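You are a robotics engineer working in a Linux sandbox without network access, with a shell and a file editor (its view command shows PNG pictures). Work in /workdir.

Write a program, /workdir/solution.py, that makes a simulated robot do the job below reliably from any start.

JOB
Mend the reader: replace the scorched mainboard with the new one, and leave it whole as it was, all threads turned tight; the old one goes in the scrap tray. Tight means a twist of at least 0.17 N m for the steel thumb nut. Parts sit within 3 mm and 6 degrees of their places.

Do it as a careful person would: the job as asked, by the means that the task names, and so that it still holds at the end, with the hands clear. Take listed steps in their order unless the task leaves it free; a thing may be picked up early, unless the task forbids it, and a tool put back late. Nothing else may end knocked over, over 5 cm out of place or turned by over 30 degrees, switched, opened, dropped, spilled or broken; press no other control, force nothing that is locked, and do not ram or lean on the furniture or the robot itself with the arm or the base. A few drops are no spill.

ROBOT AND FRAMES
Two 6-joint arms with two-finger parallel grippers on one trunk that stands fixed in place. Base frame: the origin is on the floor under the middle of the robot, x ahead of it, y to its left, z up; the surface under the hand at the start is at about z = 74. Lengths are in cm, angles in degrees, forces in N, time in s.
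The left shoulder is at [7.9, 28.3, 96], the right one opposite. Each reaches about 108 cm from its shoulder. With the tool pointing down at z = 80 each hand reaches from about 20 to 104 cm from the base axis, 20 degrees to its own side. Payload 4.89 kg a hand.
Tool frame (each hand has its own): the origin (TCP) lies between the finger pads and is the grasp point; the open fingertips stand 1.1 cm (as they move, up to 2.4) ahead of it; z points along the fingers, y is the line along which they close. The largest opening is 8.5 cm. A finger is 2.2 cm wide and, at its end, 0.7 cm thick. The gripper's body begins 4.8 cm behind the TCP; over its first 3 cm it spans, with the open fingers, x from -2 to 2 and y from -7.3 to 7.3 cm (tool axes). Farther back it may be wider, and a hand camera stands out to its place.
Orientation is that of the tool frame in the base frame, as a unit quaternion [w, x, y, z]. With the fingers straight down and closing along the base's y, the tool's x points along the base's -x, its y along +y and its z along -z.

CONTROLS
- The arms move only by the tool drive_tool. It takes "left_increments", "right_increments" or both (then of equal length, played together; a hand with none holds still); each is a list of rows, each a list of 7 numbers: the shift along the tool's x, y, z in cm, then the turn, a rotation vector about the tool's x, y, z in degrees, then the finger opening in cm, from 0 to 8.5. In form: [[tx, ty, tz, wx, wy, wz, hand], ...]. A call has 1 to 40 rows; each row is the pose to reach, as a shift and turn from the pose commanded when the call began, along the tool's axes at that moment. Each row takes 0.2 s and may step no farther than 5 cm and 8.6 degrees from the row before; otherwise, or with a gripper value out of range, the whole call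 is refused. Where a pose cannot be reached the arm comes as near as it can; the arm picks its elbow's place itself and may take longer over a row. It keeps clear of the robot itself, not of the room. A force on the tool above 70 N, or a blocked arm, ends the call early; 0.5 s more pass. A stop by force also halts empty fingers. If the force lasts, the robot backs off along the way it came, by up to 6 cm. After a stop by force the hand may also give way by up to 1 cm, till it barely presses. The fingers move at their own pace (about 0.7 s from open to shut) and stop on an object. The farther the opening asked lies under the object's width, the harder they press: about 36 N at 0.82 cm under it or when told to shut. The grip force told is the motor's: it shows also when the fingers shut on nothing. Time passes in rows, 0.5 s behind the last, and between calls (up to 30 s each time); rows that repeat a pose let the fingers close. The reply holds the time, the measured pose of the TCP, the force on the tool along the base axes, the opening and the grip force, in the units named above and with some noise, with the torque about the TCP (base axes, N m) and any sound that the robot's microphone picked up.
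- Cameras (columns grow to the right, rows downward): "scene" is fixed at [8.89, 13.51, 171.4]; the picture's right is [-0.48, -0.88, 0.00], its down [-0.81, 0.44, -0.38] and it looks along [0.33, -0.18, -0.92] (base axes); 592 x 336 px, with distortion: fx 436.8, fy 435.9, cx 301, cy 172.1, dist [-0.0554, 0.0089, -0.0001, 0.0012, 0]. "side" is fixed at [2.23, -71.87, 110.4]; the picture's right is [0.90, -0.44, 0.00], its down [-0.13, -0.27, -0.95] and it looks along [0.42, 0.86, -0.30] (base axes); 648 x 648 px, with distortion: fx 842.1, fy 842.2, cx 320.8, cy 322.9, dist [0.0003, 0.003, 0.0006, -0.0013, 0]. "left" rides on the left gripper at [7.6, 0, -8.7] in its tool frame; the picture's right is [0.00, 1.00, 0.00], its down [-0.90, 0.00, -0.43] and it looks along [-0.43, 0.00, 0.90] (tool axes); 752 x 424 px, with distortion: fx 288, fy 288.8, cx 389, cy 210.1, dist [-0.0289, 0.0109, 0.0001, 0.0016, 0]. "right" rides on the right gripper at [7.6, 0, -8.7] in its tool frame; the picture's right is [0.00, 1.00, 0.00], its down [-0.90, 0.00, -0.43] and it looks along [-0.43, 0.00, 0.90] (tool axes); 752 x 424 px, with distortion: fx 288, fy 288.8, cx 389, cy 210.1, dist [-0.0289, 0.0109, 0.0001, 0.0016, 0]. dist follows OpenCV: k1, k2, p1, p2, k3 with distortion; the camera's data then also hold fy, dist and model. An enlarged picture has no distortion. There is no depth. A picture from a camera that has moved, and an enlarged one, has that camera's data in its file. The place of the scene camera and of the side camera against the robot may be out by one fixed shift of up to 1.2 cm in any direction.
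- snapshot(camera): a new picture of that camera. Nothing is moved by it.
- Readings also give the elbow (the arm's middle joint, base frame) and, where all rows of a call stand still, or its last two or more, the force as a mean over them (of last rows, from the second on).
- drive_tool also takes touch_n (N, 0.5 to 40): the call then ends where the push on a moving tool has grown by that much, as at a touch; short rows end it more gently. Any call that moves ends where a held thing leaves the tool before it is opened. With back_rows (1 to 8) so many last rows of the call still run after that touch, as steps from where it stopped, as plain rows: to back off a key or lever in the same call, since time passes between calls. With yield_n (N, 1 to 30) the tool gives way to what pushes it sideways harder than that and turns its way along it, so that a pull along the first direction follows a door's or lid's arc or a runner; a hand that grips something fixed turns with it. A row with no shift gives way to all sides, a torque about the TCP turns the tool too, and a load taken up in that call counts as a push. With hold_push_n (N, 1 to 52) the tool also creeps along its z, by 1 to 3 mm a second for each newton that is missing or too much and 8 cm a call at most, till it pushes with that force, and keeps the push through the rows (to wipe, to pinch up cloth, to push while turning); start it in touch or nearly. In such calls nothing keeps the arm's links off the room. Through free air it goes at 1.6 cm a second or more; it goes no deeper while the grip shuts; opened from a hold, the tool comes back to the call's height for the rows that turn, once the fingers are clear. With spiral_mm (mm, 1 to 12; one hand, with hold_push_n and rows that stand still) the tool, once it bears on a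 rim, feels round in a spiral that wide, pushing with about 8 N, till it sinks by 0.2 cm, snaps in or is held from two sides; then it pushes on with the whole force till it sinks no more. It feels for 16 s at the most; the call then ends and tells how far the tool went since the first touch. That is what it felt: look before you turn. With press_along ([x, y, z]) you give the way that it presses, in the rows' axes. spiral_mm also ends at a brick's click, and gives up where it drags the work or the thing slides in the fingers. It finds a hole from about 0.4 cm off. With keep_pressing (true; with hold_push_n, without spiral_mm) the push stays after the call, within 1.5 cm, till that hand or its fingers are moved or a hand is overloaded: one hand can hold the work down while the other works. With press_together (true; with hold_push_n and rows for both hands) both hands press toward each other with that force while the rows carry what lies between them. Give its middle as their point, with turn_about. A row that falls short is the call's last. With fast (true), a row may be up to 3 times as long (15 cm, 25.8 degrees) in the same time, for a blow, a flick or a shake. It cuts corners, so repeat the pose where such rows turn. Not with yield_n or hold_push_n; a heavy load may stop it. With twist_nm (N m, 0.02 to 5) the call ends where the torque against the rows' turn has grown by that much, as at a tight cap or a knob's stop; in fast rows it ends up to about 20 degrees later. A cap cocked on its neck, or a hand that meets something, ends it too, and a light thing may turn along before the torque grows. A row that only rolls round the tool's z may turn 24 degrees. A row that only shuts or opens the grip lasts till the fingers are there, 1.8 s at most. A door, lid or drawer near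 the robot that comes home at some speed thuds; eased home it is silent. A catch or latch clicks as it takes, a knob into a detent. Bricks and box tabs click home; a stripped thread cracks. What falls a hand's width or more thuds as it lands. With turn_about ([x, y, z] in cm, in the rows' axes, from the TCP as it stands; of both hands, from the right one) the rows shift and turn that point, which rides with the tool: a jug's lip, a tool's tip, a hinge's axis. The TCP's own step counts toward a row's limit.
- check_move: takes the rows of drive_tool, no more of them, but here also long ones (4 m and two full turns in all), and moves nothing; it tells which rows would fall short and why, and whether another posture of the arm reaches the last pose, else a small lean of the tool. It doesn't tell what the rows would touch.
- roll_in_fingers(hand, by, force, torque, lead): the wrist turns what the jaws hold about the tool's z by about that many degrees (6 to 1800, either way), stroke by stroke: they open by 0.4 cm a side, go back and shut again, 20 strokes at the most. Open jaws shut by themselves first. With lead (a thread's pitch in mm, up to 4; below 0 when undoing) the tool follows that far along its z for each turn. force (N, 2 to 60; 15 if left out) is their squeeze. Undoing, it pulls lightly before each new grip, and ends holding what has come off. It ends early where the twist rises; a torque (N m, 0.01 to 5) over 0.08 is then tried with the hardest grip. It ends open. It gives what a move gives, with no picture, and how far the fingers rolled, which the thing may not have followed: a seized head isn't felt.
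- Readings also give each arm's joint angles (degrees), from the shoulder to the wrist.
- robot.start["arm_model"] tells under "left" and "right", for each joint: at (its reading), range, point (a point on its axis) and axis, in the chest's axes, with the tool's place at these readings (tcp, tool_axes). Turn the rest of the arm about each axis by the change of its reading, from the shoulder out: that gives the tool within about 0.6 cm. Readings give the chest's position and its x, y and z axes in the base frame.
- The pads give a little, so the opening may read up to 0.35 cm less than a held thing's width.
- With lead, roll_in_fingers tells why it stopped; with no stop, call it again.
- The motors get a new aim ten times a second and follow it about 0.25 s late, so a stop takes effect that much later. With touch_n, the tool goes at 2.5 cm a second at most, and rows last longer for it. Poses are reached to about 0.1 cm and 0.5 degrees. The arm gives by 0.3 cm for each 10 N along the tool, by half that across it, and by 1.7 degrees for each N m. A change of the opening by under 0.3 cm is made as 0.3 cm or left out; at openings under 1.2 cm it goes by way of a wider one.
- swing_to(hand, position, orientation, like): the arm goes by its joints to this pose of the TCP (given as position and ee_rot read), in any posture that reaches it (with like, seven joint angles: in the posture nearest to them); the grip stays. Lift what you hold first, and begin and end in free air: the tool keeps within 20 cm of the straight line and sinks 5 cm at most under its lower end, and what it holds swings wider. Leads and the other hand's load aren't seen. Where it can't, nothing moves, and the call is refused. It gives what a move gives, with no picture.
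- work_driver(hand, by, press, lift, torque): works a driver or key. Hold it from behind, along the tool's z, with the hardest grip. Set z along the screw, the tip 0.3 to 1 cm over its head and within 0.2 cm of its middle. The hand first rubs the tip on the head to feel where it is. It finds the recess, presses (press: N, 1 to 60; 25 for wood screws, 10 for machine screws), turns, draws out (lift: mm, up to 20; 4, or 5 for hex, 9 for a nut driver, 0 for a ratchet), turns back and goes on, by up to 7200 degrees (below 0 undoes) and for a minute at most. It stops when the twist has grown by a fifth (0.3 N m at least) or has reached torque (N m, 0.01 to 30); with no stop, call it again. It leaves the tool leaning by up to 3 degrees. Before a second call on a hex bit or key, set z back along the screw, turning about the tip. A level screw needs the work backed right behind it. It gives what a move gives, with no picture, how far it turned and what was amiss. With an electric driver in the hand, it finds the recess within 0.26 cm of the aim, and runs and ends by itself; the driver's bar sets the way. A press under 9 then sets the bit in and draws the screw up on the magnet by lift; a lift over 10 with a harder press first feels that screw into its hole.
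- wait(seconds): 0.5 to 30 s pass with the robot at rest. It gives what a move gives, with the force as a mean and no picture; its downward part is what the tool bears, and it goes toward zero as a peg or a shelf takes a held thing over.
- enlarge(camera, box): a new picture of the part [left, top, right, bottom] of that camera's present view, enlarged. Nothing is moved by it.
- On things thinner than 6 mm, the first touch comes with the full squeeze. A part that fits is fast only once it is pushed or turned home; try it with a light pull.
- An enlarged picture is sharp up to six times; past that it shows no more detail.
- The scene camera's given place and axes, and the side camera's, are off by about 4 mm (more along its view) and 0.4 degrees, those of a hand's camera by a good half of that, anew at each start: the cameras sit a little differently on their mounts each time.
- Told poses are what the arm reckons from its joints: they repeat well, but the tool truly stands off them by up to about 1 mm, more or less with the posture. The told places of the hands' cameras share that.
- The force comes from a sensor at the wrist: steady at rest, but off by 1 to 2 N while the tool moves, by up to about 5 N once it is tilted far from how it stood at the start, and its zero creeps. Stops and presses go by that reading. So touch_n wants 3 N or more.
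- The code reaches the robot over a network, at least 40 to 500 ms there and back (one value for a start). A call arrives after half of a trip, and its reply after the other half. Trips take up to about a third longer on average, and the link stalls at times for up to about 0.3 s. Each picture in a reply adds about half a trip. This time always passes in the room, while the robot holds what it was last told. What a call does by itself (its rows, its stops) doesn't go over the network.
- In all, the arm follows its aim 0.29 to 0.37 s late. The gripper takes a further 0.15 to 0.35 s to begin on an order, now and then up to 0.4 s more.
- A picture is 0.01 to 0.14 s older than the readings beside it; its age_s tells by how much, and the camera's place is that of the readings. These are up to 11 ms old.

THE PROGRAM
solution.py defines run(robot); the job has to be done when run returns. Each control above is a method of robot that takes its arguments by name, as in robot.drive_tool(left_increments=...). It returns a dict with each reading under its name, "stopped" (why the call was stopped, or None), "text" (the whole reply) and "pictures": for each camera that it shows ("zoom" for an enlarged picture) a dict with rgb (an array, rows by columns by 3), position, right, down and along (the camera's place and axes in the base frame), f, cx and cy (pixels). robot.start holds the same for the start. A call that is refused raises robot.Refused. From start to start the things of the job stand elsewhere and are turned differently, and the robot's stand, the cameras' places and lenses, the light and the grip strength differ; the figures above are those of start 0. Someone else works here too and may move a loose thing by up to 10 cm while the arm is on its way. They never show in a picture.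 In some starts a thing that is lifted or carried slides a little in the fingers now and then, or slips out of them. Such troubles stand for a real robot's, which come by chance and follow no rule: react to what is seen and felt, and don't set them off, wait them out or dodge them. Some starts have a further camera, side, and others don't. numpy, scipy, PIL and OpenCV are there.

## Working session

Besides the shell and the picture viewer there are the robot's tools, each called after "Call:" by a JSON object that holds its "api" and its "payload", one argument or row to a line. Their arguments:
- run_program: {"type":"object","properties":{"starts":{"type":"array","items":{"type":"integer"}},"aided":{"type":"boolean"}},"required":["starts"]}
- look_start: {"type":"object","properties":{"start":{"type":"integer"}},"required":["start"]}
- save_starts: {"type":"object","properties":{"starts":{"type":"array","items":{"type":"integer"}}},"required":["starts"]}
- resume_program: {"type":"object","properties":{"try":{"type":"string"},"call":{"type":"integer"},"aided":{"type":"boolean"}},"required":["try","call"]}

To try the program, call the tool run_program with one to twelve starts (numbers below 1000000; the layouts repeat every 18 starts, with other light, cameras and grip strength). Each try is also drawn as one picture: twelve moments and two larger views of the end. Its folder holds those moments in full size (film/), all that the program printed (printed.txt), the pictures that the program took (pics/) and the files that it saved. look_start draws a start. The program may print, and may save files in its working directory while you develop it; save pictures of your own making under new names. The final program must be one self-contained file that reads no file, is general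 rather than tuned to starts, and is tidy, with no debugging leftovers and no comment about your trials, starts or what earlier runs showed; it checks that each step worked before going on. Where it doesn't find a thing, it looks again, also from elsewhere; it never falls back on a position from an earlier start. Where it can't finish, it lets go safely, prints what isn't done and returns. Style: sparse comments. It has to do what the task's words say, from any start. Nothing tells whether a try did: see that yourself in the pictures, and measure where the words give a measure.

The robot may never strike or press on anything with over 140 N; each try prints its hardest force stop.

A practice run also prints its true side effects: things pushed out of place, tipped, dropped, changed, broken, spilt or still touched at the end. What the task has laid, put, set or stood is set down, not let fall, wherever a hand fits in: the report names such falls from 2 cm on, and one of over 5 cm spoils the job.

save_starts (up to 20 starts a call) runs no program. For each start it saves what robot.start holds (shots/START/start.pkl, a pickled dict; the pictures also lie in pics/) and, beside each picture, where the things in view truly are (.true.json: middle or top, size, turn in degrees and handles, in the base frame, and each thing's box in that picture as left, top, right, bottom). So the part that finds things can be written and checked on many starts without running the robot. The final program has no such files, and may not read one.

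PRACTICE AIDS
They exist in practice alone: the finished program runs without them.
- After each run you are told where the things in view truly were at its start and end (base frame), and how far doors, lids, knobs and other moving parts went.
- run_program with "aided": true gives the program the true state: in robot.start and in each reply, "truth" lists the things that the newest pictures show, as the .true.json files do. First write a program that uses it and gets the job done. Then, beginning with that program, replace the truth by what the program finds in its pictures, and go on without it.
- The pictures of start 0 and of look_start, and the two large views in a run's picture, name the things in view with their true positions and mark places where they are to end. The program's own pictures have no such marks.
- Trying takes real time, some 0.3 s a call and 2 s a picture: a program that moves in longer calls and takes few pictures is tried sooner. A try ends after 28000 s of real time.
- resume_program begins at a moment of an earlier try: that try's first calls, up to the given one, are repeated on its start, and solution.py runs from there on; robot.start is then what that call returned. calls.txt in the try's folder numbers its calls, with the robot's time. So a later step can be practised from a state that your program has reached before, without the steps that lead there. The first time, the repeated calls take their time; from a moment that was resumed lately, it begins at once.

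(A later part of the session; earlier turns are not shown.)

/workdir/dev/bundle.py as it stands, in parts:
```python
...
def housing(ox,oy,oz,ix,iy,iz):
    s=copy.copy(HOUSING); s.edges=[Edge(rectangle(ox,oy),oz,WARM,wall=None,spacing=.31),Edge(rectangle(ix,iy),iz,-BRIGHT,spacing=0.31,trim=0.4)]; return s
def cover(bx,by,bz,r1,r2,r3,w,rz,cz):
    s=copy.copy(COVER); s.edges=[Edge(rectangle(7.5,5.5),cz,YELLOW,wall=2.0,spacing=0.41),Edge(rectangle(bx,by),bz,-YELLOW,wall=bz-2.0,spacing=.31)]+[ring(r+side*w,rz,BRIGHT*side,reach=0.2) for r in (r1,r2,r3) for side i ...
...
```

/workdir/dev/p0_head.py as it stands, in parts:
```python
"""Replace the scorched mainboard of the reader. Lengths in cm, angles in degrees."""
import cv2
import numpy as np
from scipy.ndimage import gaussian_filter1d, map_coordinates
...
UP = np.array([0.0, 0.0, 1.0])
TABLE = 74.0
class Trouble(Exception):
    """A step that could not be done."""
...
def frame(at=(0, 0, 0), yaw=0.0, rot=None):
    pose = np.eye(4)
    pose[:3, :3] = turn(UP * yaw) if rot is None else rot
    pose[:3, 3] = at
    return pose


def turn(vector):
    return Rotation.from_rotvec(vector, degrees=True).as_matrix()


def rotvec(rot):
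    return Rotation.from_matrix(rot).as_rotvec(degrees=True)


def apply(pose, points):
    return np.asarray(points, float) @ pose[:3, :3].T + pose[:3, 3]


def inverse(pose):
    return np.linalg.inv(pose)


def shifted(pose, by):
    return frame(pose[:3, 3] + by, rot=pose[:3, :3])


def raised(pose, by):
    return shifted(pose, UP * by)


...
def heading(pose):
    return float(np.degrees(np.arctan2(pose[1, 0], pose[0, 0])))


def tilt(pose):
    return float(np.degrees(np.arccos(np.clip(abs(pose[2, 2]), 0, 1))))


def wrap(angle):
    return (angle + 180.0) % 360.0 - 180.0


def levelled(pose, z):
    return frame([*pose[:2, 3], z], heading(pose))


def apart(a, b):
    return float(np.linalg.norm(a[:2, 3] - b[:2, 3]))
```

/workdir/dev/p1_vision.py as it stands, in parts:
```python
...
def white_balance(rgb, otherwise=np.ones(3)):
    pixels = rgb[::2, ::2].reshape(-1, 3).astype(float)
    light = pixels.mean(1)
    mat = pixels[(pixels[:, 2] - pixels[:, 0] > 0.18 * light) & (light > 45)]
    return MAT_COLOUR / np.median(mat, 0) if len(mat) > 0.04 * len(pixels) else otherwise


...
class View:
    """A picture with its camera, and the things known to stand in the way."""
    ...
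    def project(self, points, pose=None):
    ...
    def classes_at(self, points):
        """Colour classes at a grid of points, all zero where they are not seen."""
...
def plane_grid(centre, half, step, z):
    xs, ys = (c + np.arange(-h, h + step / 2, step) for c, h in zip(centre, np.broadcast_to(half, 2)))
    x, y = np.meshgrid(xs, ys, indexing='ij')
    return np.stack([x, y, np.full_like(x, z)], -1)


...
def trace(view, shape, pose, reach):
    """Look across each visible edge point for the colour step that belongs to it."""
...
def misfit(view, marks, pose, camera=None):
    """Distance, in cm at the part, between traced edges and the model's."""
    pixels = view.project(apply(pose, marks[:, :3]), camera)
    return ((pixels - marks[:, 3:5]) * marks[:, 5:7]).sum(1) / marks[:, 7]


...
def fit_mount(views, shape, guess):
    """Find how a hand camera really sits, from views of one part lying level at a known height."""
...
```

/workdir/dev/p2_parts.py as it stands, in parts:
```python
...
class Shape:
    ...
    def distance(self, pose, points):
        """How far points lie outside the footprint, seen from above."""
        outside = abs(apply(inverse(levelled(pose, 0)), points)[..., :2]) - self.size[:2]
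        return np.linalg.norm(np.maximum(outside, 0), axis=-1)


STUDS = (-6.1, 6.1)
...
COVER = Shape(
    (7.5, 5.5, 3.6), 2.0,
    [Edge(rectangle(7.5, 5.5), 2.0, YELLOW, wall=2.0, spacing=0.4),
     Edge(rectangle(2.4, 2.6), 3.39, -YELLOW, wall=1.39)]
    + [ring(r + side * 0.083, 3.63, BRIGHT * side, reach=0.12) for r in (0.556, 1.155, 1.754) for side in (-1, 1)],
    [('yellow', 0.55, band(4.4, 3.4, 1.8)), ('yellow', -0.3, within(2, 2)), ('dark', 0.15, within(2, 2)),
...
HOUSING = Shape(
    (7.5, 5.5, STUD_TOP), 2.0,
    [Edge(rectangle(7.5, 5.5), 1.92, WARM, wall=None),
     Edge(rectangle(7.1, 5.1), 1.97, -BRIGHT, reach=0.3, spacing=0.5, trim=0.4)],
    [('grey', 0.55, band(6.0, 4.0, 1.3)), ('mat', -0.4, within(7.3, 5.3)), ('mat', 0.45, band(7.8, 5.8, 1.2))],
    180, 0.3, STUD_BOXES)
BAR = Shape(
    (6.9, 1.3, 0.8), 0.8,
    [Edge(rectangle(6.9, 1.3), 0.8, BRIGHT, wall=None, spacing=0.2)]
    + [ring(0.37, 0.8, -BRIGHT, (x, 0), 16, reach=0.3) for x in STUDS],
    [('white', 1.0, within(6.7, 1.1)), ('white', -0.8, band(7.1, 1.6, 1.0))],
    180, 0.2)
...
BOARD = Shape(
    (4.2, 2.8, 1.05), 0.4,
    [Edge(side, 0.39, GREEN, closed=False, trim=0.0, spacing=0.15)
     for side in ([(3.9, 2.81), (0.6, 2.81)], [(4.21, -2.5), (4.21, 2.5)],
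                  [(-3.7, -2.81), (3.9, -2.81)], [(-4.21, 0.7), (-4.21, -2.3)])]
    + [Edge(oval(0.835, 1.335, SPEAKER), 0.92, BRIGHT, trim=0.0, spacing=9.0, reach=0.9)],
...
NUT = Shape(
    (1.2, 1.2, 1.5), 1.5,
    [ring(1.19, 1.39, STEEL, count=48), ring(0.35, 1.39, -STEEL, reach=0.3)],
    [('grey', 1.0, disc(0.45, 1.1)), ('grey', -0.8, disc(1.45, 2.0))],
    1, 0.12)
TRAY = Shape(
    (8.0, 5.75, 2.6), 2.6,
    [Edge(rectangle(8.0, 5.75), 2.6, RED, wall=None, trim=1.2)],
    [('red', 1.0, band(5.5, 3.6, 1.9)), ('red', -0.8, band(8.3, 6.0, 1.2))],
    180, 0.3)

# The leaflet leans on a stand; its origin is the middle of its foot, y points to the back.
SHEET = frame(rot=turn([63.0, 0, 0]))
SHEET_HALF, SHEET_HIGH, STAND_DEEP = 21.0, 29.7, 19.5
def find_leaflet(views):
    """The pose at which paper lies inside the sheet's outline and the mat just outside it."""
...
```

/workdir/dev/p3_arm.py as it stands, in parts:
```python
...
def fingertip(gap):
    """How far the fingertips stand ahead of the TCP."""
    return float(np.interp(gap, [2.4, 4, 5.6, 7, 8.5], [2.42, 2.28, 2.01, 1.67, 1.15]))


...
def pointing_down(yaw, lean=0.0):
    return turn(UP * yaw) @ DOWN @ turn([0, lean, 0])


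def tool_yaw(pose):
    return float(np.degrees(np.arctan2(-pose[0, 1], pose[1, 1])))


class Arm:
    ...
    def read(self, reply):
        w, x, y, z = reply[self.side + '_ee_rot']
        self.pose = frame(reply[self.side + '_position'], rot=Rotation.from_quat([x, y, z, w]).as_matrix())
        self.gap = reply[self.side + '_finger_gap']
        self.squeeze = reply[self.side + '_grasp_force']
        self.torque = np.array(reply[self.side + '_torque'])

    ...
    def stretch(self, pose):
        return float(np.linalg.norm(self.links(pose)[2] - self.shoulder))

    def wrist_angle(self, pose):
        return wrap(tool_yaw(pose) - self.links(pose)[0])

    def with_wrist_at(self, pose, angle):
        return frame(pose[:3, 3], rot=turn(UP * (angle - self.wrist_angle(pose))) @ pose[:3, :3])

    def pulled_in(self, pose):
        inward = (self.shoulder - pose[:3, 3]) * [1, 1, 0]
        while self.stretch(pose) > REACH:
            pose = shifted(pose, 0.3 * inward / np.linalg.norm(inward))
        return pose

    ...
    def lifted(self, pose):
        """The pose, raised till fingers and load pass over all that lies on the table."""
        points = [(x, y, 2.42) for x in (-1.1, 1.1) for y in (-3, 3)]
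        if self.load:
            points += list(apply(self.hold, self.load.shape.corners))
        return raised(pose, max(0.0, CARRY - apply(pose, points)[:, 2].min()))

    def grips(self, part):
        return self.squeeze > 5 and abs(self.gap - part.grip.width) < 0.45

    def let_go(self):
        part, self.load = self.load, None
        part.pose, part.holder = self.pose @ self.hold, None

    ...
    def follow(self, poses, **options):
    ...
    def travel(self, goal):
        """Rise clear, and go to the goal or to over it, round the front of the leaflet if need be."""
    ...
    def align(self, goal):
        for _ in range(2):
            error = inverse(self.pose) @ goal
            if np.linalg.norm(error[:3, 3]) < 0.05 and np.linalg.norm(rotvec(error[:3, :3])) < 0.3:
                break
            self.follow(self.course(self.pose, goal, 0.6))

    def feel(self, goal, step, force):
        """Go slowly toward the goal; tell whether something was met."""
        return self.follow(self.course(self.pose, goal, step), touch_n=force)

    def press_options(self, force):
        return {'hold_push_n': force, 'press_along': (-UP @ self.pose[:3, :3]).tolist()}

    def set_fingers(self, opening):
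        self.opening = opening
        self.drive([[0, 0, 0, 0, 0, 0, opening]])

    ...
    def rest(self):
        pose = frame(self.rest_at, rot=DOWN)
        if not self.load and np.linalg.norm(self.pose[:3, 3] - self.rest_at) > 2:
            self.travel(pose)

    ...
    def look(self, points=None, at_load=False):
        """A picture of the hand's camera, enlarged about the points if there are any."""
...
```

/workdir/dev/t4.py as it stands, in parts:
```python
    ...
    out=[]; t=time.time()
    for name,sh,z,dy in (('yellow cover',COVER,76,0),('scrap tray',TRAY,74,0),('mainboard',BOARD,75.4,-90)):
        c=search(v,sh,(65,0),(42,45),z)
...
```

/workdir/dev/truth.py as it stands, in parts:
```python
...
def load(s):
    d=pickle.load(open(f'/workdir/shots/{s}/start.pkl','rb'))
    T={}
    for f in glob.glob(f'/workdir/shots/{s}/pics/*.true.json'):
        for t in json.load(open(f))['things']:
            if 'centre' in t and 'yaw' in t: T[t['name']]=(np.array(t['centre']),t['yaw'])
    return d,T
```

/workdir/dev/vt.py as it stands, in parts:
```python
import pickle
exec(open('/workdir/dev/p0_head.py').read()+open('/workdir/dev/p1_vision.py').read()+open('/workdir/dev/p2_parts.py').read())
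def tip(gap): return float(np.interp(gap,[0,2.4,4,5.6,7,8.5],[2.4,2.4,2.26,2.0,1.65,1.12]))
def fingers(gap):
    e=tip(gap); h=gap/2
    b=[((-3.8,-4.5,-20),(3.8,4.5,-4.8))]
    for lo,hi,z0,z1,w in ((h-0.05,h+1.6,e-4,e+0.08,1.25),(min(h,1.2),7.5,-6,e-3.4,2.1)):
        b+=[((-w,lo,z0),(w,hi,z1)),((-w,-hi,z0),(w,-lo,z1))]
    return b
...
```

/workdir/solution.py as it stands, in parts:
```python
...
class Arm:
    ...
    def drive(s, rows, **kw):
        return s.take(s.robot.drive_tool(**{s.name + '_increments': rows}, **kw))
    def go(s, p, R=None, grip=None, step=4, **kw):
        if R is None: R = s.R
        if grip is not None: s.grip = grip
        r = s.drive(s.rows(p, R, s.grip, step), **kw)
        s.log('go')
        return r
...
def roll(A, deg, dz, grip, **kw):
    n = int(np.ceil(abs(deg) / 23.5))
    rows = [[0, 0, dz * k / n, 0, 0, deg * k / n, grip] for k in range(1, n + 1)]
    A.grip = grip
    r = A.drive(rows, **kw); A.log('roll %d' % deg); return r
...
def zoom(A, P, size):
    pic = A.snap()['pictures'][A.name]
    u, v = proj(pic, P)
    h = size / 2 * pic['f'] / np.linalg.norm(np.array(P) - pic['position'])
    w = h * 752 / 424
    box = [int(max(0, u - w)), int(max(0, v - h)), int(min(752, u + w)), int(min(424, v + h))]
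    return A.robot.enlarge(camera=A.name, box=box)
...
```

```bash
cd /workdir/dev; cat > p4_job.py <<'E'


# ---------------------------------------------------------------- the job

NUT_SEAT, THREAD_TOP, PITCH = 4.0, 4.6, 0.1
TRAY_FLOOR, REST_HEIGHT = 0.4, 1.4
STROKE = 160.0
TIGHT = 0.25
ATTEMPTS = 7


class Grip:
    """tip and lowest: heights of the fingertips' middle and lower corner over the part's underside;
    across: the tool's yaw to the part's; spare and bite: the opening beyond and under its width."""

    def __init__(self, width, tip, lowest, across=0, shifts=(0.0,), spare=1.2, bite=0.85,
                 yaws=(0, 180), leans=(0, 8, -8, 16, -16, 24, -24)):
        self.width, self.open, self.shut = width, width + spare, width - bite
        self.play = (0.15, 2, 1, 12, 0.7, 1.5) if across else (2, 0.15, 1, 0.7, 12, 1.5)
        self.holds = []
        for yaw in yaws:
            for lean in leans:
                for shift in shifts:
                    rot = pointing_down(across + yaw, lean)
                    point = np.array([shift, 0, max(tip, lowest + 1.1 * abs(rot[2, 0]))])
                    cost = abs(lean) / 8 + max(0, -lean) / 16 + 0.3 * abs(shift - shifts[0])
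                    self.holds.append((inverse(frame(point - fingertip(width) * rot[:, 2], rot=rot)), cost))


COVER_GRIP = Grip(4.8, 2.3, 2.2, across=90, spare=1.5)
BAR_GRIP = Grip(2.6, 0.15, 0.1, shifts=(0.0, 2.2, -2.2, 4.2, -4.2))
BOARD_GRIP = Grip(5.6, -0.3, -0.8, shifts=(0.6,), bite=0.45)
NUT_GRIP = Grip(2.38, 0.35, 0.35, spare=1.1, yaws=range(0, 360, 45), leans=(0,))
NUT_TCP = 0.35 + fingertip(2.38)


class Thing:
    """seat: where it goes in the housing; mount: where it sits there now, if it does."""

    def __init__(self, name, shape, grip=None, side='left', seat=None, mount=None):
        self.name, self.shape, self.grip, self.side = name, shape, grip, side
        self.seat, self.mount = seat, mount
        self.pose, self.spot, self.holder = None, None, None
        self.failed_holds = []


class Job:
    def __init__(self, robot):
        self.robot = robot
        self.arms = [Arm(robot, 'left'), Arm(robot, 'right')]
        self.housing = Thing('housing', HOUSING)
        self.tray = Thing('scrap tray', TRAY)
        self.cover = Thing('cover', COVER, COVER_GRIP, seat=frame(UP * 2.0), mount=frame(UP * 2.0))
        self.bar = Thing('clamp bar', BAR, BAR_GRIP, seat=frame(UP * 2.7), mount=frame(UP * 2.7))
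        self.old = Thing('scorched board', BOARD, BOARD_GRIP, 'right', mount=frame(UP * 1.6))
        self.new = Thing('new board', BOARD, BOARD_GRIP, 'right', seat=frame(UP * 1.6))
        self.nuts = [Thing(f'{name} thumb nut', NUT, NUT_GRIP, seat=frame((x, 0, THREAD_TOP)), mount=frame((x, 0, NUT_SEAT)))
                     for name, x in zip(('first', 'second'), STUDS)]
        self.things = [self.housing, self.tray, self.cover, self.bar, self.old, self.new, *self.nuts]
        self.leaflet = None
        self.cells = plane_grid((68, 12), (44, 48), 1.0, TABLE)
        self.free = np.zeros(self.cells.shape[:2], bool)

    # ------------------------------------------------------------ finding things

    def overview(self, picture=None):
        if picture is None:
            picture = self.robot.snapshot(camera='scene')['pictures']['scene']
        return View(picture, white_balance(picture['rgb']))

    def screened(self, view):
        view.screens.append((self.leaflet @ SHEET, [((-SHEET_HALF - 1, -1, -1), (SHEET_HALF + 1, SHEET_HIGH + 1, 0.1))]))
        return view

    def place_leaflet(self, views):
        self.leaflet = find_leaflet(views)
        for arm in self.arms:
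            arm.leaflet = self.leaflet

    def note_free_table(self, view):
        classes = view.classes_at(self.cells)
        self.free = np.where(classes['seen'] > 0, classes['mat'] > 0.5, self.free)

    def survey(self):
        scenes = [self.overview(self.robot.start['pictures']['scene'])]
        self.place_leaflet(scenes)
        for arm in self.arms:
            arm.rest()
        scenes.append(self.overview())
        hands = [arm.look() for arm in self.arms]
        self.place_leaflet(scenes + hands)
        for view in scenes[1:] + hands:
            self.note_free_table(view)
        for view in scenes:
            self.screened(view)
        for thing, height in ((self.cover, 2.0), (self.tray, 0.0), (self.new, REST_HEIGHT)):
            places = [place for view in scenes for place in search(view, thing.shape, (68, 0), (44, 42), TABLE + height, 1)]
            thing.pose = max(places, key=lambda place: place[1])[0]
        self.place_reader(self.cover.pose)

    def place_reader(self, pose):
        self.housing.pose = levelled(pose, TABLE)
        for thing in self.things:
            if thing.mount is not None:
                thing.pose = self.housing.pose @ thing.mount

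    def measure(self, arm, thing, guess):
        """The thing's pose from an enlarged picture, or None if it is not about where it was guessed."""
        view = arm.look(apply(guess, thing.shape.corners * [1.1, 1.1, 1]))
        small = thing.shape is NUT
        for reach in (0.3, 0.9, 1.5):
            level, level_share = refine([view], thing.shape, levelled(guess, guess[2, 3]), LEVEL, reach)
            loose, loose_share = refine([view], thing.shape, level if tilt(guess) < 2 else guess, LOOSE,
                                        0.3 if level_share > 0.5 else reach)
            if max(level_share, loose_share) > 0.6:
                break
        else:
            return None
        if thing.shape is BOARD and is_scorched(view, loose) != (thing is self.old):
            return None
        same = abs(loose[2, 3] - level[2, 3]) < 0.2 and tilt(loose) < (6 if small else 1.5)
        if level_share > 0.6 and (same or level_share > loose_share):
            return level
        return levelled(loose, loose[2, 3]) if tilt(loose) < (6 if small else 1.0) else loose

    def wider_views(self, arm, thing):
        home = arm.pose
        yield arm.look(), 14
        yield self.overview(), 30
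        for way in ((-10, 0), (0, 12), (0, -12), (10, 0)):
            pose = arm.pulled_in(shifted(home, (*way, 0 if arm.load else 9)))
            if arm.room(pose) > 2:
                arm.travel(pose)
                yield arm.look(), 26
        arm.rest()
        yield self.overview(), 44

    def guesses(self, arm, thing):
        last = thing.pose
        yield last
        heights = {TABLE} if thing.grip is None else {TABLE, TABLE + 2.0, TABLE + 4.0}
        twins = [other.pose for other in self.things if other.shape is thing.shape and other is not thing]
        tried = []
        for view, radius in self.wider_views(arm, thing):
            self.screened(view)
            places = [place for z in heights for place in search(view, thing.shape, last[:3, 3], radius, z)]
            places = [(pose, score - apart(pose, last) / 200) for pose, score in places if score > 0.35
                      and all(apart(pose, twin) > 2 for twin in twins)]
            for pose, _ in sorted(places, key=lambda place: -place[1])[:2]:
                turns = np.round(wrap(heading(last) - heading(pose)) / thing.shape.period)
                pose = pose @ frame(yaw=turns * thing.shape.period)
                if sum(apart(pose, earlier) < 2 for earlier in tried) < 2:
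                    tried.append(pose)
                    yield pose

    def find(self, arm, thing, rot):
        """Look at the thing where it was last seen, and failing that farther and farther around."""
        last = thing.pose
        for guess in self.guesses(arm, thing):
            turned = turn(UP * (heading(guess) - heading(last))) @ rot
            if not self.go_and_see(arm, thing.shape, guess, turned):
                continue
            pose = self.measure(arm, thing, guess)
            if pose is not None:
                thing.pose = pose
                return
        raise Trouble(f'the {thing.name} was not found')

    def go_and_see(self, arm, shape, pose, rot):
        viewpoint = arm.pulled_in(arm.viewpoint(shape, pose, rot))
        for back in (0, 3, 6, 9):
            stand = arm.pulled_in(shifted(viewpoint, -back * self.leaflet[:3, 1]))
            if arm.room(stand) > 1.0:
                arm.travel(stand)
                return True
        return False

    def calibrate(self, arm, thing):
        views = []
        for wrist, aside, higher in ((90, 0, 0), (0, 4, 0), (0, -4, 7), (-90, 0, 0)):
            rot = arm.with_wrist_at(frame(thing.pose[:3, 3], rot=DOWN), wrist)[:3, :3]
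            if self.go_and_see(arm, thing.shape, shifted(thing.pose, rot[:, 1] * aside + UP * higher), rot):
                views.append(arm.look(apply(thing.pose, thing.shape.corners * [1.1, 1.1, 1])))
        height = 0.0 if thing.seat is None else thing.seat[2, 3]
        mount, pose, share = fit_mount(views, thing.shape, levelled(thing.pose, TABLE + height))
        if len(views) < 3 or share < 0.55:
            raise Trouble(f'the {arm.side} camera could not be checked against the {thing.name}')
        arm.mount, arm.calibrated, thing.pose = mount, True, pose

    def find_reader(self, arm, rot):
        outside = self.housing if self.cover.mount is None else self.cover
        self.find(arm, outside, rot)
        if not arm.calibrated:
            self.calibrate(arm, outside)
        pose = outside.pose
        if outside is self.cover and abs(pose[2, 3] - TABLE - self.cover.seat[2, 3]) > 1.5:
            self.cover.mount = None
            return
        self.place_reader(pose)
        outside.pose = pose

    def orient_boards(self, arm):
        """The yellow key in the housing tells which way round the boards go."""
        view = arm.look(apply(self.housing.pose, HOUSING.corners))
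        key = plane_grid((-2.8, 1.7), (0.6, 0.3), 0.15, 2.6)
        yaw = max((0, 180), key=lambda a: view.classes_at(apply(self.housing.pose @ frame(yaw=a), key))['yellow'].mean())
        self.new.seat = self.old.mount = frame(UP * self.new.seat[2, 3], yaw)
        self.place_reader(self.housing.pose)

    def locate(self, arm, part, rot):
        if not arm.calibrated or part.mount is not None:
            self.find_reader(arm, rot)
        if part.mount is not None:
            if part is self.cover:
                return
            if part is self.old:
                self.orient_boards(arm)
            pose = self.measure(arm, part, part.pose)
            if pose is not None:
                part.pose = pose
                return
        self.find(arm, part, rot)
        if part.mount is not None and apart(part.pose, self.housing.pose @ part.mount) > 1.0:
            part.mount = None

    def gauge(self, arm):
        """Measure how the load lies in the fingers."""
        part = arm.load
        view = arm.look(apply(arm.pose @ arm.hold, part.shape.corners * [1.15, 1.15, 1]), at_load=True)
        for reach in (0.3, 0.9, 1.5):
            pose, share = refine([view], part.shape, view.tool @ arm.hold, part.grip.play, reach)
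            if share > 0.6:
                arm.hold = inverse(view.tool) @ pose
                return
        raise Trouble(f'the {part.name} could not be made out in the fingers')

    # ------------------------------------------------------------ choosing grips and places

    def in_tray(self, pose):
        return TRAY.distance(self.tray.pose, pose[:3, 3]) == 0

    def over_floor(self, tool, part, pose):
        """The tool pose, raised if the fingertips would stand in the table or the tray."""
        lowest = apply(tool, [(x, 0, fingertip(part.grip.width)) for x in (-1.1, 1.1)])[:, 2].min()
        return raised(tool, max(0.0, TABLE + TRAY_FLOOR * self.in_tray(pose) + 0.08 - lowest))

    def neighbours(self, part):
        return [other for other in self.things if other is not part and not other.holder and other.mount is None]

    def crowding(self, part, tool):
        """How far the open fingers would be in the way of things beside the part."""
        tips = apply(tool, [(x, side * (part.grip.open / 2 + y), 2.0)
                            for x in (-1.1, 0, 1.1) for y in (0, 0.75, 1.5) for side in (-1, 1)])
        return sum(np.maximum(0.5 - other.shape.distance(other.pose, tips), 0).mean() * 6
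                   for other in self.neighbours(part)
                   if other.shape.distance(other.pose, part.pose[:3, 3]) > 0
                   and other.pose[2, 3] + other.shape.size[2] > tips[:, 2].min())

    def strain(self, arm, pose, hold):
        """What speaks against holding a part in this pose and lifting it from there."""
        tool = pose @ inverse(hold)
        high = raised(tool, CARRY + 0.5 - pose[2, 3])
        return (10 * max(0, arm.stretch(high) - REACH + 0.1) + 2 * max(0, 3 - min(arm.room(tool), arm.room(high)))
                + max(0, abs(arm.wrist_angle(tool)) - WRIST_RANGE + 10))

    def best_goal(self, arm, part, hold, goals, start):
        """The least awkward of the goals for this hold, and its cost."""
        if part.shape is NUT:
            wrist = np.clip(arm.wrist_angle(start), -100, 100)
            goals = [arm.with_wrist_at(goal @ inverse(hold), angle) @ hold for goal in goals for angle in (wrist, 0)]
        costs = [self.strain(arm, goal, hold) + abs(arm.wrist_angle(goal @ inverse(hold)) - arm.wrist_angle(start)) / 200
                 for goal in goals]
        return goals[int(np.argmin(costs))], min(costs)

    def choose(self, part, goals, arms):
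        best = None
        for arm in arms:
            for index, (hold, cost) in enumerate(part.grip.holds):
                tool = self.over_floor(part.pose @ inverse(hold), part, part.pose)
                cost += 2.5 * (arm.side != part.side) + 4 * part.failed_holds.count(index)
                cost += self.strain(arm, part.pose, hold) + abs(arm.wrist_angle(tool) - arm.wrist_angle(arm.pose)) / 300
                if best is None or cost < best[0]:
                    cost += self.best_goal(arm, part, hold, goals, tool)[1] + 10 * self.crowding(part, tool)
                if best is None or cost < best[0]:
                    best = cost, arm, index, tool
        return best[1:]

    def elbow_room(self, part):
        """For each cell of the table, how far it is from anything else."""
        room = cv2.distanceTransform(np.pad(self.free, 1).astype(np.uint8), cv2.DIST_L2, 5)[1:-1, 1:-1]
        for other in self.neighbours(part):
            room = np.minimum(room, other.shape.distance(other.pose, self.cells))
        for other in self.things:
            if other is not part and other.spot is not None:
                room = np.minimum(room, other.shape.distance(other.spot, self.cells))
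        return room

    def room_under(self, part, room):
        """The room round the part if it lay on each cell, turned as it is now."""
        half = int(part.shape.radius) + 1
        footprint = part.shape.distance(frame(yaw=heading(part.pose)), plane_grid((0, 0), half, 1.0, 0)) < 0.5
        return cv2.erode(room.astype(np.float32), footprint.astype(np.uint8))

    def reserve_spot(self, part):
        hold = part.grip.holds[0][0]
        arm = part.holder or min(self.arms, key=lambda a: (a.stretch(part.pose @ inverse(hold)) > REACH, a.side != part.side))
        room = self.room_under(part, self.elbow_room(part))
        merit = np.minimum(room, 9) - 0.12 * np.linalg.norm(self.cells - self.housing.pose[:3, 3], axis=-1)
        merit[(room < 1.5) | (self.cells[..., 0] < 32) | (self.cells[..., 1] < -28)] = -np.inf
        for index in np.argsort(-merit, axis=None)[:np.isfinite(merit).sum()]:
            spot = frame(self.cells.reshape(-1, 3)[index], heading(part.pose))
            tools = [raised(spot, 2) @ frame(yaw=yaw) @ inverse(hold) for yaw in (0, 180)]
            if arm.stretch(tools[0]) < REACH - 3 and min(arm.room(tool) for tool in tools) > 3.5:
                part.spot = spot
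                return
        raise Trouble(f'there is no free place for the {part.name}')

    # ------------------------------------------------------------ taking and laying down

    def look_at(self, part, goals):
        arm, _, tool = self.choose(part, goals(), self.arms)
        for other in self.arms:
            if other is not arm:
                other.rest()
        arm.opening = arm.free_opening = part.grip.open
        self.locate(arm, part, tool[:3, :3])
        return arm

    def reach_round(self, arm, part, goals):
        """Bring the open fingers down round the part, with a last look just above it."""
        _, index, tool = self.choose(part, goals(), [arm])
        hold = part.grip.holds[index][0]
        if arm.stretch(tool) > REACH + 0.3:
            raise Trouble(f'the {part.name} is out of reach')
        height = part.shape.size[2] + 3.2 - (tool[2, 3] - part.pose[2, 3])
        arm.travel(raised(tool, height))
        blocked = arm.pose[2, 3] > tool[2, 3] + height + 0.3 and arm.feel(raised(tool, height), 0.45, 5)
        if not blocked:
            pose = self.measure(arm, part, part.pose)
            if pose is None or apart(pose, part.pose) > 1.0:
                raise Trouble(f'the {part.name} is no longer where it was')
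            if part.shape is NUT:
                pose = frame(pose[:3, 3], heading(part.pose))
            part.pose = pose
            tool = self.over_floor(pose @ inverse(hold), part, pose)
            arm.align(raised(tool, height))
            blocked = arm.feel(tool, 0.25, 5) and arm.pose[2, 3] > tool[2, 3] + 0.2
        if blocked:
            part.failed_holds.append(index)
            raise Trouble(f'the fingers met something on the way to the {part.name}')

    def pick(self, arm, part, goals):
        self.reach_round(arm, part, goals)
        if part.shape is NUT and part.mount is not None:
            self.unscrew(arm, part)
        else:
            arm.set_fingers(part.grip.shut)
            if not arm.grips(part):
                raise Trouble(f'the fingers did not get hold of the {part.name}')
        if part.shape is NUT:
            part.pose = frame(part.pose[:3, 3], tool_yaw(arm.pose))
        mount, part.mount, part.holder = part.mount, None, arm
        arm.load, arm.hold = part, inverse(arm.pose) @ part.pose
        try:
            if arm.feel(arm.lifted(arm.pose), 0.4, 7):
                arm.let_go()
                raise Trouble(f'the {part.name} did not come away')
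        finally:
            if not part.holder and mount is not None:
                part.mount, part.pose = mount, self.housing.pose @ mount

    def release(self, arm, opening):
        arm.let_go()
        arm.set_fingers(opening)
        arm.travel(arm.pose)

    def set_down(self, arm, goal):
        part = arm.load
        tool = self.over_floor(goal @ inverse(arm.hold), part, goal)
        arm.travel(tool)
        if arm.feel(raised(tool, 0.7), 0.35, 5) or not arm.feel(raised(tool, -0.9), 0.12, 4):
            self.free &= part.shape.distance(goal, self.cells) > 0
            part.spot = None
            raise Trouble(f'the {part.name} did not meet a level place')
        self.release(arm, part.grip.open)
        part.pose = goal

    def park(self, part):
        def goals():
            if part.spot is None:
                self.reserve_spot(part)
            return [part.spot]

        def put(arm):
            goal, _ = self.best_goal(arm, part, arm.hold, goals(), arm.pose)
            self.go_and_see(arm, part.shape, goal, (goal @ inverse(arm.hold))[:3, :3])
            self.gauge(arm)
            self.note_free_table(arm.look())
            if not self.free[part.shape.distance(goal, self.cells) < 1.0].all():
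                part.spot = None
                raise Trouble(f'the place for the {part.name} is not free')
            self.set_down(arm, goal)
            return True

        def done():
            room = min(other.shape.distance(other.pose, apply(part.pose, part.shape.corners)).min()
                       for other in self.neighbours(part))
            return part.mount is None and part.pose[2, 3] < TABLE + 0.3 and room > 4

        self.transfer(part, goals, put, done)
        part.spot = None

    def scrap(self, part):
        def goals():
            return [levelled(self.tray.pose, TABLE + TRAY_FLOOR) @ frame(yaw=yaw) for yaw in (90, -90)]

        def put(arm):
            goal, _ = self.best_goal(arm, part, arm.hold, goals(), arm.pose)
            self.find(arm, self.tray, (goal @ inverse(arm.hold))[:3, :3])
            self.gauge(arm)
            self.set_down(arm, self.best_goal(arm, part, arm.hold, goals(), arm.pose)[0])

        def done():
            inside = abs(apply(inverse(self.tray.pose) @ part.pose, BOARD.corners)) < (7.6, 5.4, 1.5)
            return part.mount is None and inside.all()

        self.transfer(part, goals, put, done)

    def fit(self, part):
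        def goals():
            return [self.housing.pose @ part.seat]

        def tool_at_seat(arm):
            return self.best_goal(arm, part, arm.hold, goals(), arm.pose)[0] @ inverse(arm.hold)

        def put(arm):
            self.find_reader(arm, tool_at_seat(arm)[:3, :3])
            self.gauge(arm)
            self.insert(arm, tool_at_seat(arm))

        def done():
            off = inverse(goals()[0]) @ part.pose
            if part.shape is NUT:
                return apart(off, np.eye(4)) < 0.3 and abs(off[2, 3]) < 0.3 and tilt(off) < 8
            return (apart(off, np.eye(4)) < 0.25 and abs(off[2, 3]) < 0.2
                    and tilt(off) < 1.6 and abs(heading(off)) < 4)

        self.transfer(part, goals, put, done)

    def insert(self, arm, tool):
        part = arm.load
        if arm.stretch(arm.lifted(tool)) > REACH + 0.3:
            raise Trouble(f'the reader is out of reach with the {part.name}')
        arm.travel(tool)
        arm.align(arm.lifted(tool))
        arm.feel(raised(tool, -0.3), 0.15, 5)
        for radius in (0.08, 0.16, 0.26):
            if arm.pose[2, 3] < tool[2, 3] + 0.15:
                break
            self.wiggle(arm, radius)
        if arm.pose[2, 3] > tool[2, 3] + 0.3:
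            raise Trouble(f'the {part.name} did not go down into its place')
        self.release(arm, part.grip.open)
        part.mount, part.pose = part.seat, self.housing.pose @ part.seat

    def wiggle(self, arm, radius):
        level = levelled(frame(arm.pose[:3, 3]), arm.pose[2, 3])
        angles = np.linspace(0, 4 * np.pi, 25)[1:]
        size = np.minimum(np.sin(angles / 4) * 2, 1)
        poses = [shifted(level, radius * s * np.array([np.cos(a), np.sin(a), 0]))
                 @ frame(yaw=5 * radius * s * np.sin(1.5 * a)) @ frame(rot=arm.pose[:3, :3]) for a, s in zip(angles, size)]
        arm.follow(poses, **arm.press_options(8))

    def withdraw(self):
        for arm in self.arms:
            if not arm.load and arm.opening < arm.free_opening:
                arm.set_fingers(arm.free_opening)
            arm.travel(arm.pose)

    def lay_aside(self, arm):
        part = arm.load
        part.pose = arm.pose @ arm.hold
        self.reserve_spot(part)
        self.set_down(arm, self.best_goal(arm, part, arm.hold, [part.spot], arm.pose)[0])
        part.spot = None

    def persist(self, step):
        """Repeat a step till it tells that it is done."""
        troubles = 0
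        for _ in range(2 * ATTEMPTS):
            try:
                if troubles:
                    self.withdraw()
                if step(troubles):
                    return
            except Trouble as trouble:
                troubles += 1
                if troubles == ATTEMPTS:
                    raise
                print(f'Trying again: {trouble}.')
        raise Trouble('the part did not stay where it was put')

    def transfer(self, part, goals, put, done):
        def step(troubles):
            if part.holder and troubles % 3 == 2:
                self.lay_aside(part.holder)
            if not part.holder:
                arm = self.look_at(part, goals)
                if done():
                    return True
                self.pick(arm, part, goals)
            return put(part.holder)

        self.persist(step)

    # ------------------------------------------------------------ the thumb nuts

    def regrip(self, arm, nut, wrist, height):
        """Open, roll to this wrist angle and shut again on the nut, which stands at this height."""
        angle = arm.wrist_angle(arm.pose) - wrist
        sink = arm.pose[2, 3] - (TABLE + height + NUT_TCP)
        count = int(abs(angle) / 23.5) + 1
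        shares = [0] + [k / count for k in range(1, count + 1)] + [1, 1]
        rows = [[0, 0, sink * share, 0, 0, angle * share, NUT_GRIP.open] for share in shares]
        rows[-1][6] = arm.opening = NUT_GRIP.shut
        arm.drive(rows)
        if not arm.grips(nut):
            raise Trouble(f'the fingers did not get hold of the {nut.name}')

    def unscrew(self, arm, nut):
        height = float(np.clip(nut.pose[2, 3] - TABLE, NUT_SEAT, THREAD_TOP))
        for stroke in range(11):
            self.regrip(arm, nut, -STROKE, height)
            if stroke == 0 and height < NUT_SEAT + 0.25:
                arm.roll(-20, 2.5, **arm.press_options(12))
                self.regrip(arm, nut, -STROKE, height)
            lead = PITCH * 2 * STROKE / 360
            arm.roll(-2 * STROKE, 23.5, -lead)
            height = min(height + lead, THREAD_TOP)
            nut.mount = frame((*nut.seat[:2, 3], height))
            if height > THREAD_TOP - 0.1 and not arm.feel(raised(arm.pose, 0.5), 0.1, 3):
                nut.pose = frame(arm.pose[:3, 3] - UP * NUT_TCP)
                return
        raise Trouble(f'the {nut.name} did not come off')

    def turn_tight(self, arm, nut, height):
        self.regrip(arm, nut, 60, height)
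        return arm.roll(30, 1.0, twist_nm=TIGHT, **arm.press_options(12))

    def screw_down(self, arm, nut):
        height = float(np.clip(nut.pose[2, 3] - TABLE, NUT_SEAT, THREAD_TOP))
        for _ in range(11):
            self.regrip(arm, nut, STROKE, height)
            before = arm.pose[2, 3]
            met = arm.roll(2 * STROKE, 23.5 if height > NUT_SEAT + 0.2 else 9.0, twist_nm=0.1, **arm.press_options(4))
            height = float(np.clip(height + arm.pose[2, 3] - before, NUT_SEAT, THREAD_TOP))
            nut.mount = frame((*nut.seat[:2, 3], height))
            if met and self.turn_tight(arm, nut, height):
                return
        raise Trouble(f'the {nut.name} did not become tight')

    def fasten(self, nut):
        def goals():
            return [nut.pose]

        def step(troubles):
            if nut.mount is None:
                self.fit(nut)
            arm = self.look_at(nut, goals)
            if nut.mount is None:
                return False
            self.reach_round(arm, nut, goals)
            self.screw_down(arm, nut)
            self.withdraw()
            nut.mount = frame((*nut.seat[:2, 3], NUT_SEAT))
            self.look_at(nut, goals)
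            if abs(nut.pose[2, 3] - TABLE - NUT_SEAT) > 0.25:
                self.park(nut)
                raise Trouble(f'the {nut.name} stuck before it was down')
            return True

        self.persist(step)

    # ------------------------------------------------------------ the whole

    def prepare(self):
        def step(troubles):
            self.survey()
            for part in (self.cover, self.bar, *self.nuts):
                self.reserve_spot(part)
            return True

        self.persist(step)

    def steps(self):
        taken_off = (*self.nuts, self.cover, self.bar)
        return ([('find the parts', self.prepare)]
                + [(f'take off the {part.name}', partial(self.park, part)) for part in taken_off]
                + [('put the scorched board in the scrap tray', partial(self.scrap, self.old))]
                + [(f'fit the {part.name}', partial(self.fit, part)) for part in (self.new, self.bar, self.cover)]
                + [(f'screw the {nut.name} tight', partial(self.fasten, nut)) for nut in self.nuts])

    def stand_clear(self):
        for arm in self.arms:
            for _ in range(3):
                try:
                    self.withdraw()
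                    if arm.load:
                        self.lay_aside(arm)
                    arm.rest()
                    break
                except Trouble as trouble:
                    print(f'While clearing the {arm.side} hand: {trouble}.')


def run(robot):
    job = Job(robot)
    steps = job.steps()
    try:
        while steps:
            steps[0][1]()
            steps.pop(0)
        print('The reader is mended: new board in, both nuts tight, the old board in the scrap tray.')
    except Trouble as trouble:
        print(f'Stopped, as {trouble}. Not done: ' + '; '.join(name for name, _ in steps) + '.')
    job.stand_clear()
E
python - <<'E'
s=open('p0_head.py').read()
s=s.replace("import cv2\n","from functools import partial\n\nimport cv2\n")
open('p0_head.py','w').write(s)
s=open('p2_parts.py').read()
s=s.replace("\n# The leaflet leans",'''

def is_scorched(view, pose):
    classes = view.classes_at(apply(pose, plane_grid((1.0, 0.0), (1.2, 1.2), 0.15, 0.4)))
    return classes['green'].sum() < 0.3 * classes['seen'].sum()


# The leaflet leans''')
open('p2_parts.py','w').write(s)
E
cat > dbg.py <<'E'


# ================================================================ DEBUG (not in the final build)
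import pickle as _pk, time as _time, os as _os
_N = {'calls': 0, 'clock': 0.0, 'pic': 0}
_LOG = open('log.txt', 'w')
def _log(*a):
    print('[%4d %6.1f]' % (_N['calls'], _N['clock']), *a, file=_LOG, flush=True)
def _ps(p):
    return 'None' if p is None else '(%.2f %.2f %.2f y%.1f t%.1f)' % (*p[:3, 3], heading(p), tilt(p))
class _Robot:
    def __init__(s, r): s.r, s.start, s.Refused = r, r.start, r.Refused
    def __getattr__(s, n):
        f = getattr(s.r, n)
        def g(**k):
            out = f(**k); _N['calls'] += 1; _N['clock'] = out.get('clock', _N['clock']); _N['last'] = out
            return out
        return g
_drive = Arm.drive
def _d(self, rows, **o):
    try:
        return _drive(self, rows, **o)
    finally:
        r = _N.get('last', {})
        extra = [l for l in r.get('text', '').split('\n') if not l.startswith(('left', 'right', 'chest', 'clock', 'stop'))]
        _log('   ', self.side[0], len(rows), {k: v for k, v in o.items() if k != 'press_along'} or '', self.pose[:3, 3].round(2), 'w%.0f t%.1f' % (self.wrist_angle(self.pose), tilt(self.pose)), 'gap', self.gap, self.squeeze,
             'F', r.get(self.side + '_force'), 'T', r.get(self.side + '_torque'), (r.get('stopped') or '')[:90], extra or '')
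Arm.drive = _d
_refine = refine
def refine(views, shape, guess, freedom=LEVEL, reach=0.9):
    pose, share = _refine(views, shape, guess, freedom, reach)
    _log('      refine', 'level' if freedom is LEVEL else 'loose' if freedom is LOOSE else 'held', reach, _ps(pose), '%.2f' % share)
    _N['fit'] = (views[0], shape, pose)
    return pose, share
def _draw(tag, view, shape, pose):
    im = np.clip(view.rgb, 0, 255).astype('u1').copy()
    m = trace(view, shape, pose, 0.08)
    if len(m):
        for p, e, w, s in zip(view.project(apply(pose, m[:, :3])), misfit(view, m, pose), m[:, 8], m[:, 7]):
            cv2.circle(im, (int(p[0] * 16), int(p[1] * 16)), 20, (0, 255, 0) if abs(e) < max(0.045, 1 / s) and w > 0.4 else (255, 0, 0), -1, cv2.LINE_AA, 4)
    cv2.imwrite('v%04d_%s.jpg' % (_N['calls'], tag), im[..., ::-1])
_look = Arm.look
def _l(self, points=None, at_load=False):
    v = _look(self, points, at_load)
    _N['view'] = v
    return v
Arm.look = _l
def _keep(tag, view, guess, mount):
    d = dict(view.__dict__); d['rgb'] = cv2.imencode('.jpg', np.clip(view.rgb, 0, 255).astype('u1'), [1, 97])[1]
    _pk.dump((d, guess), open('k%04d_%s.pkl' % (_N['calls'], tag), 'wb'))
def _wrapm(name, before=None, after=None):
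    f = getattr(Job, name)
    def g(self, *a, **k):
        _log(name, *[getattr(x, 'name', getattr(x, 'side', '')) for x in a])
        if before: before(self, *a)
        try:
            out = f(self, *a, **k)
        except Trouble as t:
            _log('TROUBLE in', name, t)
            if name == 'gauge': _draw('gaugefail', *_N['fit'])
            raise
        if after: after(self, out, *a)
        return out
    setattr(Job, name, g)
def _am(self, out, arm, thing, guess):
    _log('   ->', thing.name, _ps(out), 'from', _ps(guess))
    tag = thing.name.split()[-1]
    _draw(tag + ('' if out is not None else '_none'), _N['view'], thing.shape, out if out is not None else _N['fit'][2]); _keep(tag, _N['view'], guess, arm.mount)
_wrapm('measure', after=_am)
def _bg(self, arm): _N['hold'] = arm.hold
def _ag(self, out, arm):
    d = inverse(_N['hold']) @ arm.hold
    _log('   -> hold change', d[:3, 3].round(2), rotvec(d[:3, :3]).round(1)); _draw('held', *_N['fit']); _keep('held' + arm.load.name.split()[-1], _N['view'], _N['view'].tool @ _N['hold'], arm.mount)
_wrapm('gauge', _bg, _ag)
_wrapm('calibrate', after=lambda s, o, arm, t: _log('   -> mount', arm.mount.round(3), _ps(t.pose)))
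_wrapm('survey', after=lambda s, o: _log('   ->', 'leaflet', _ps(s.leaflet), *[(t.name, _ps(t.pose)) for t in (s.cover, s.tray, s.new)]))
def _ar(s, o, p):
    _log('   ->', _ps(p.spot)); cv2.imwrite('free.png', cv2.resize(s.free[::-1, ::-1].astype('u1') * 255, None, fx=4, fy=4, interpolation=0))
_wrapm('reserve_spot', after=_ar)
_wrapm('choose', after=lambda s, o, *a: _log('   ->', o[0].side, o[1], o[2][:3, 3].round(2), 'w%.0f t%.0f' % (o[0].wrist_angle(o[2]), tilt(o[2])), 'stretch %.1f room %.1f' % (o[0].stretch(o[2]), o[0].room(o[2]))))
_wrapm('insert', before=lambda s, arm, tool: _log('   -> tool', tool[:3, 3].round(2)))
for _n in ('find', 'reach_round', 'pick', 'set_down', 'wiggle', 'unscrew', 'screw_down', 'turn_tight', 'lay_aside', 'withdraw', 'orient_boards', 'park', 'scrap', 'fit', 'fasten'):
    _wrapm(_n)
_search = search
def search(view, shape, centre, radius, z, count=3):
    out = _search(view, shape, centre, radius, z, count)
    _log('      search', radius, z, *['%s %.2f' % (_ps(p), s) for p, s in out])
    return out
def _state(job):
    return dict(things=[{k: v for k, v in t.__dict__.items() if k in ('pose', 'spot', 'seat', 'mount')} for t in job.things],
                arms=[{k: v for k, v in a.__dict__.items() if k in ('mount', 'calibrated', 'gain', 'opening', 'free_opening')} for a in job.arms],
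                leaflet=job.leaflet, free=job.free, pictures=job.robot.start['pictures'])
_steps = Job.steps
def _s(self):
    out = []
    for i, (name, f) in enumerate(_steps(self)):
        def g(i=i, name=name, f=f):
            if i:
                self.arms[0].read(self.robot.wait(seconds=0.5))
                _pk.dump(_state(self), open('state%d.pkl' % i, 'wb'))
            _log('=====', i, name); print('step', i, name, 'call', _N['calls'], 'clock', _N['clock'])
            f()
        out.append((name, g))
    if RESUME:
        st = _pk.load(open(RESUME[0] + '/state%d.pkl' % RESUME[1], 'rb'))
        for t, d in zip(self.things, st['things']): t.__dict__.update(d)
        for a, d in zip(self.arms, st['arms']): a.__dict__.update(d); a.leaflet = st['leaflet']
        self.leaflet, self.free = st['leaflet'], st['free']
        out = out[RESUME[1]:]
    return out[:STOP]
Job.steps = _s
_run = run
def run(robot):
    r = _Robot(robot)
    if RESUME:
        r.start = dict(robot.start); r.start['pictures'] = _pk.load(open(RESUME[0] + '/state%d.pkl' % RESUME[1], 'rb'))['pictures']
    _run(r)
    print('calls', _N['calls'], 'clock', _N['clock'], 'cpu %.0f' % _time.process_time())
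E
cat > build.py <<'E'
import sys
parts=''.join(open('/workdir/dev/%s.py'%n).read() for n in ('p0_head','p1_vision','p2_parts','p3_arm','p4_job'))
a=sys.argv[1:]
if a and a[0]=='final': open('/workdir/solution.py','w').write(parts)
else:
    o=dict(x.split('=') for x in a)
    res=(('/workdir/runs/'+o['run'],int(o['step'])) if 'run' in o else None)
    open('/workdir/solution.py','w').write(parts+'\nRESUME=%r\nSTOP=%s\n'%(res,o.get('stop','None'))+open('/workdir/dev/dbg.py').read())
E
python build.py stop=2; cd ..; python -m pyflakes solution.py 2>&1 | head; python -c "import ast;ast.parse(open('solution.py').read())"
```

```text
python3.13: No module named pyflakes
```

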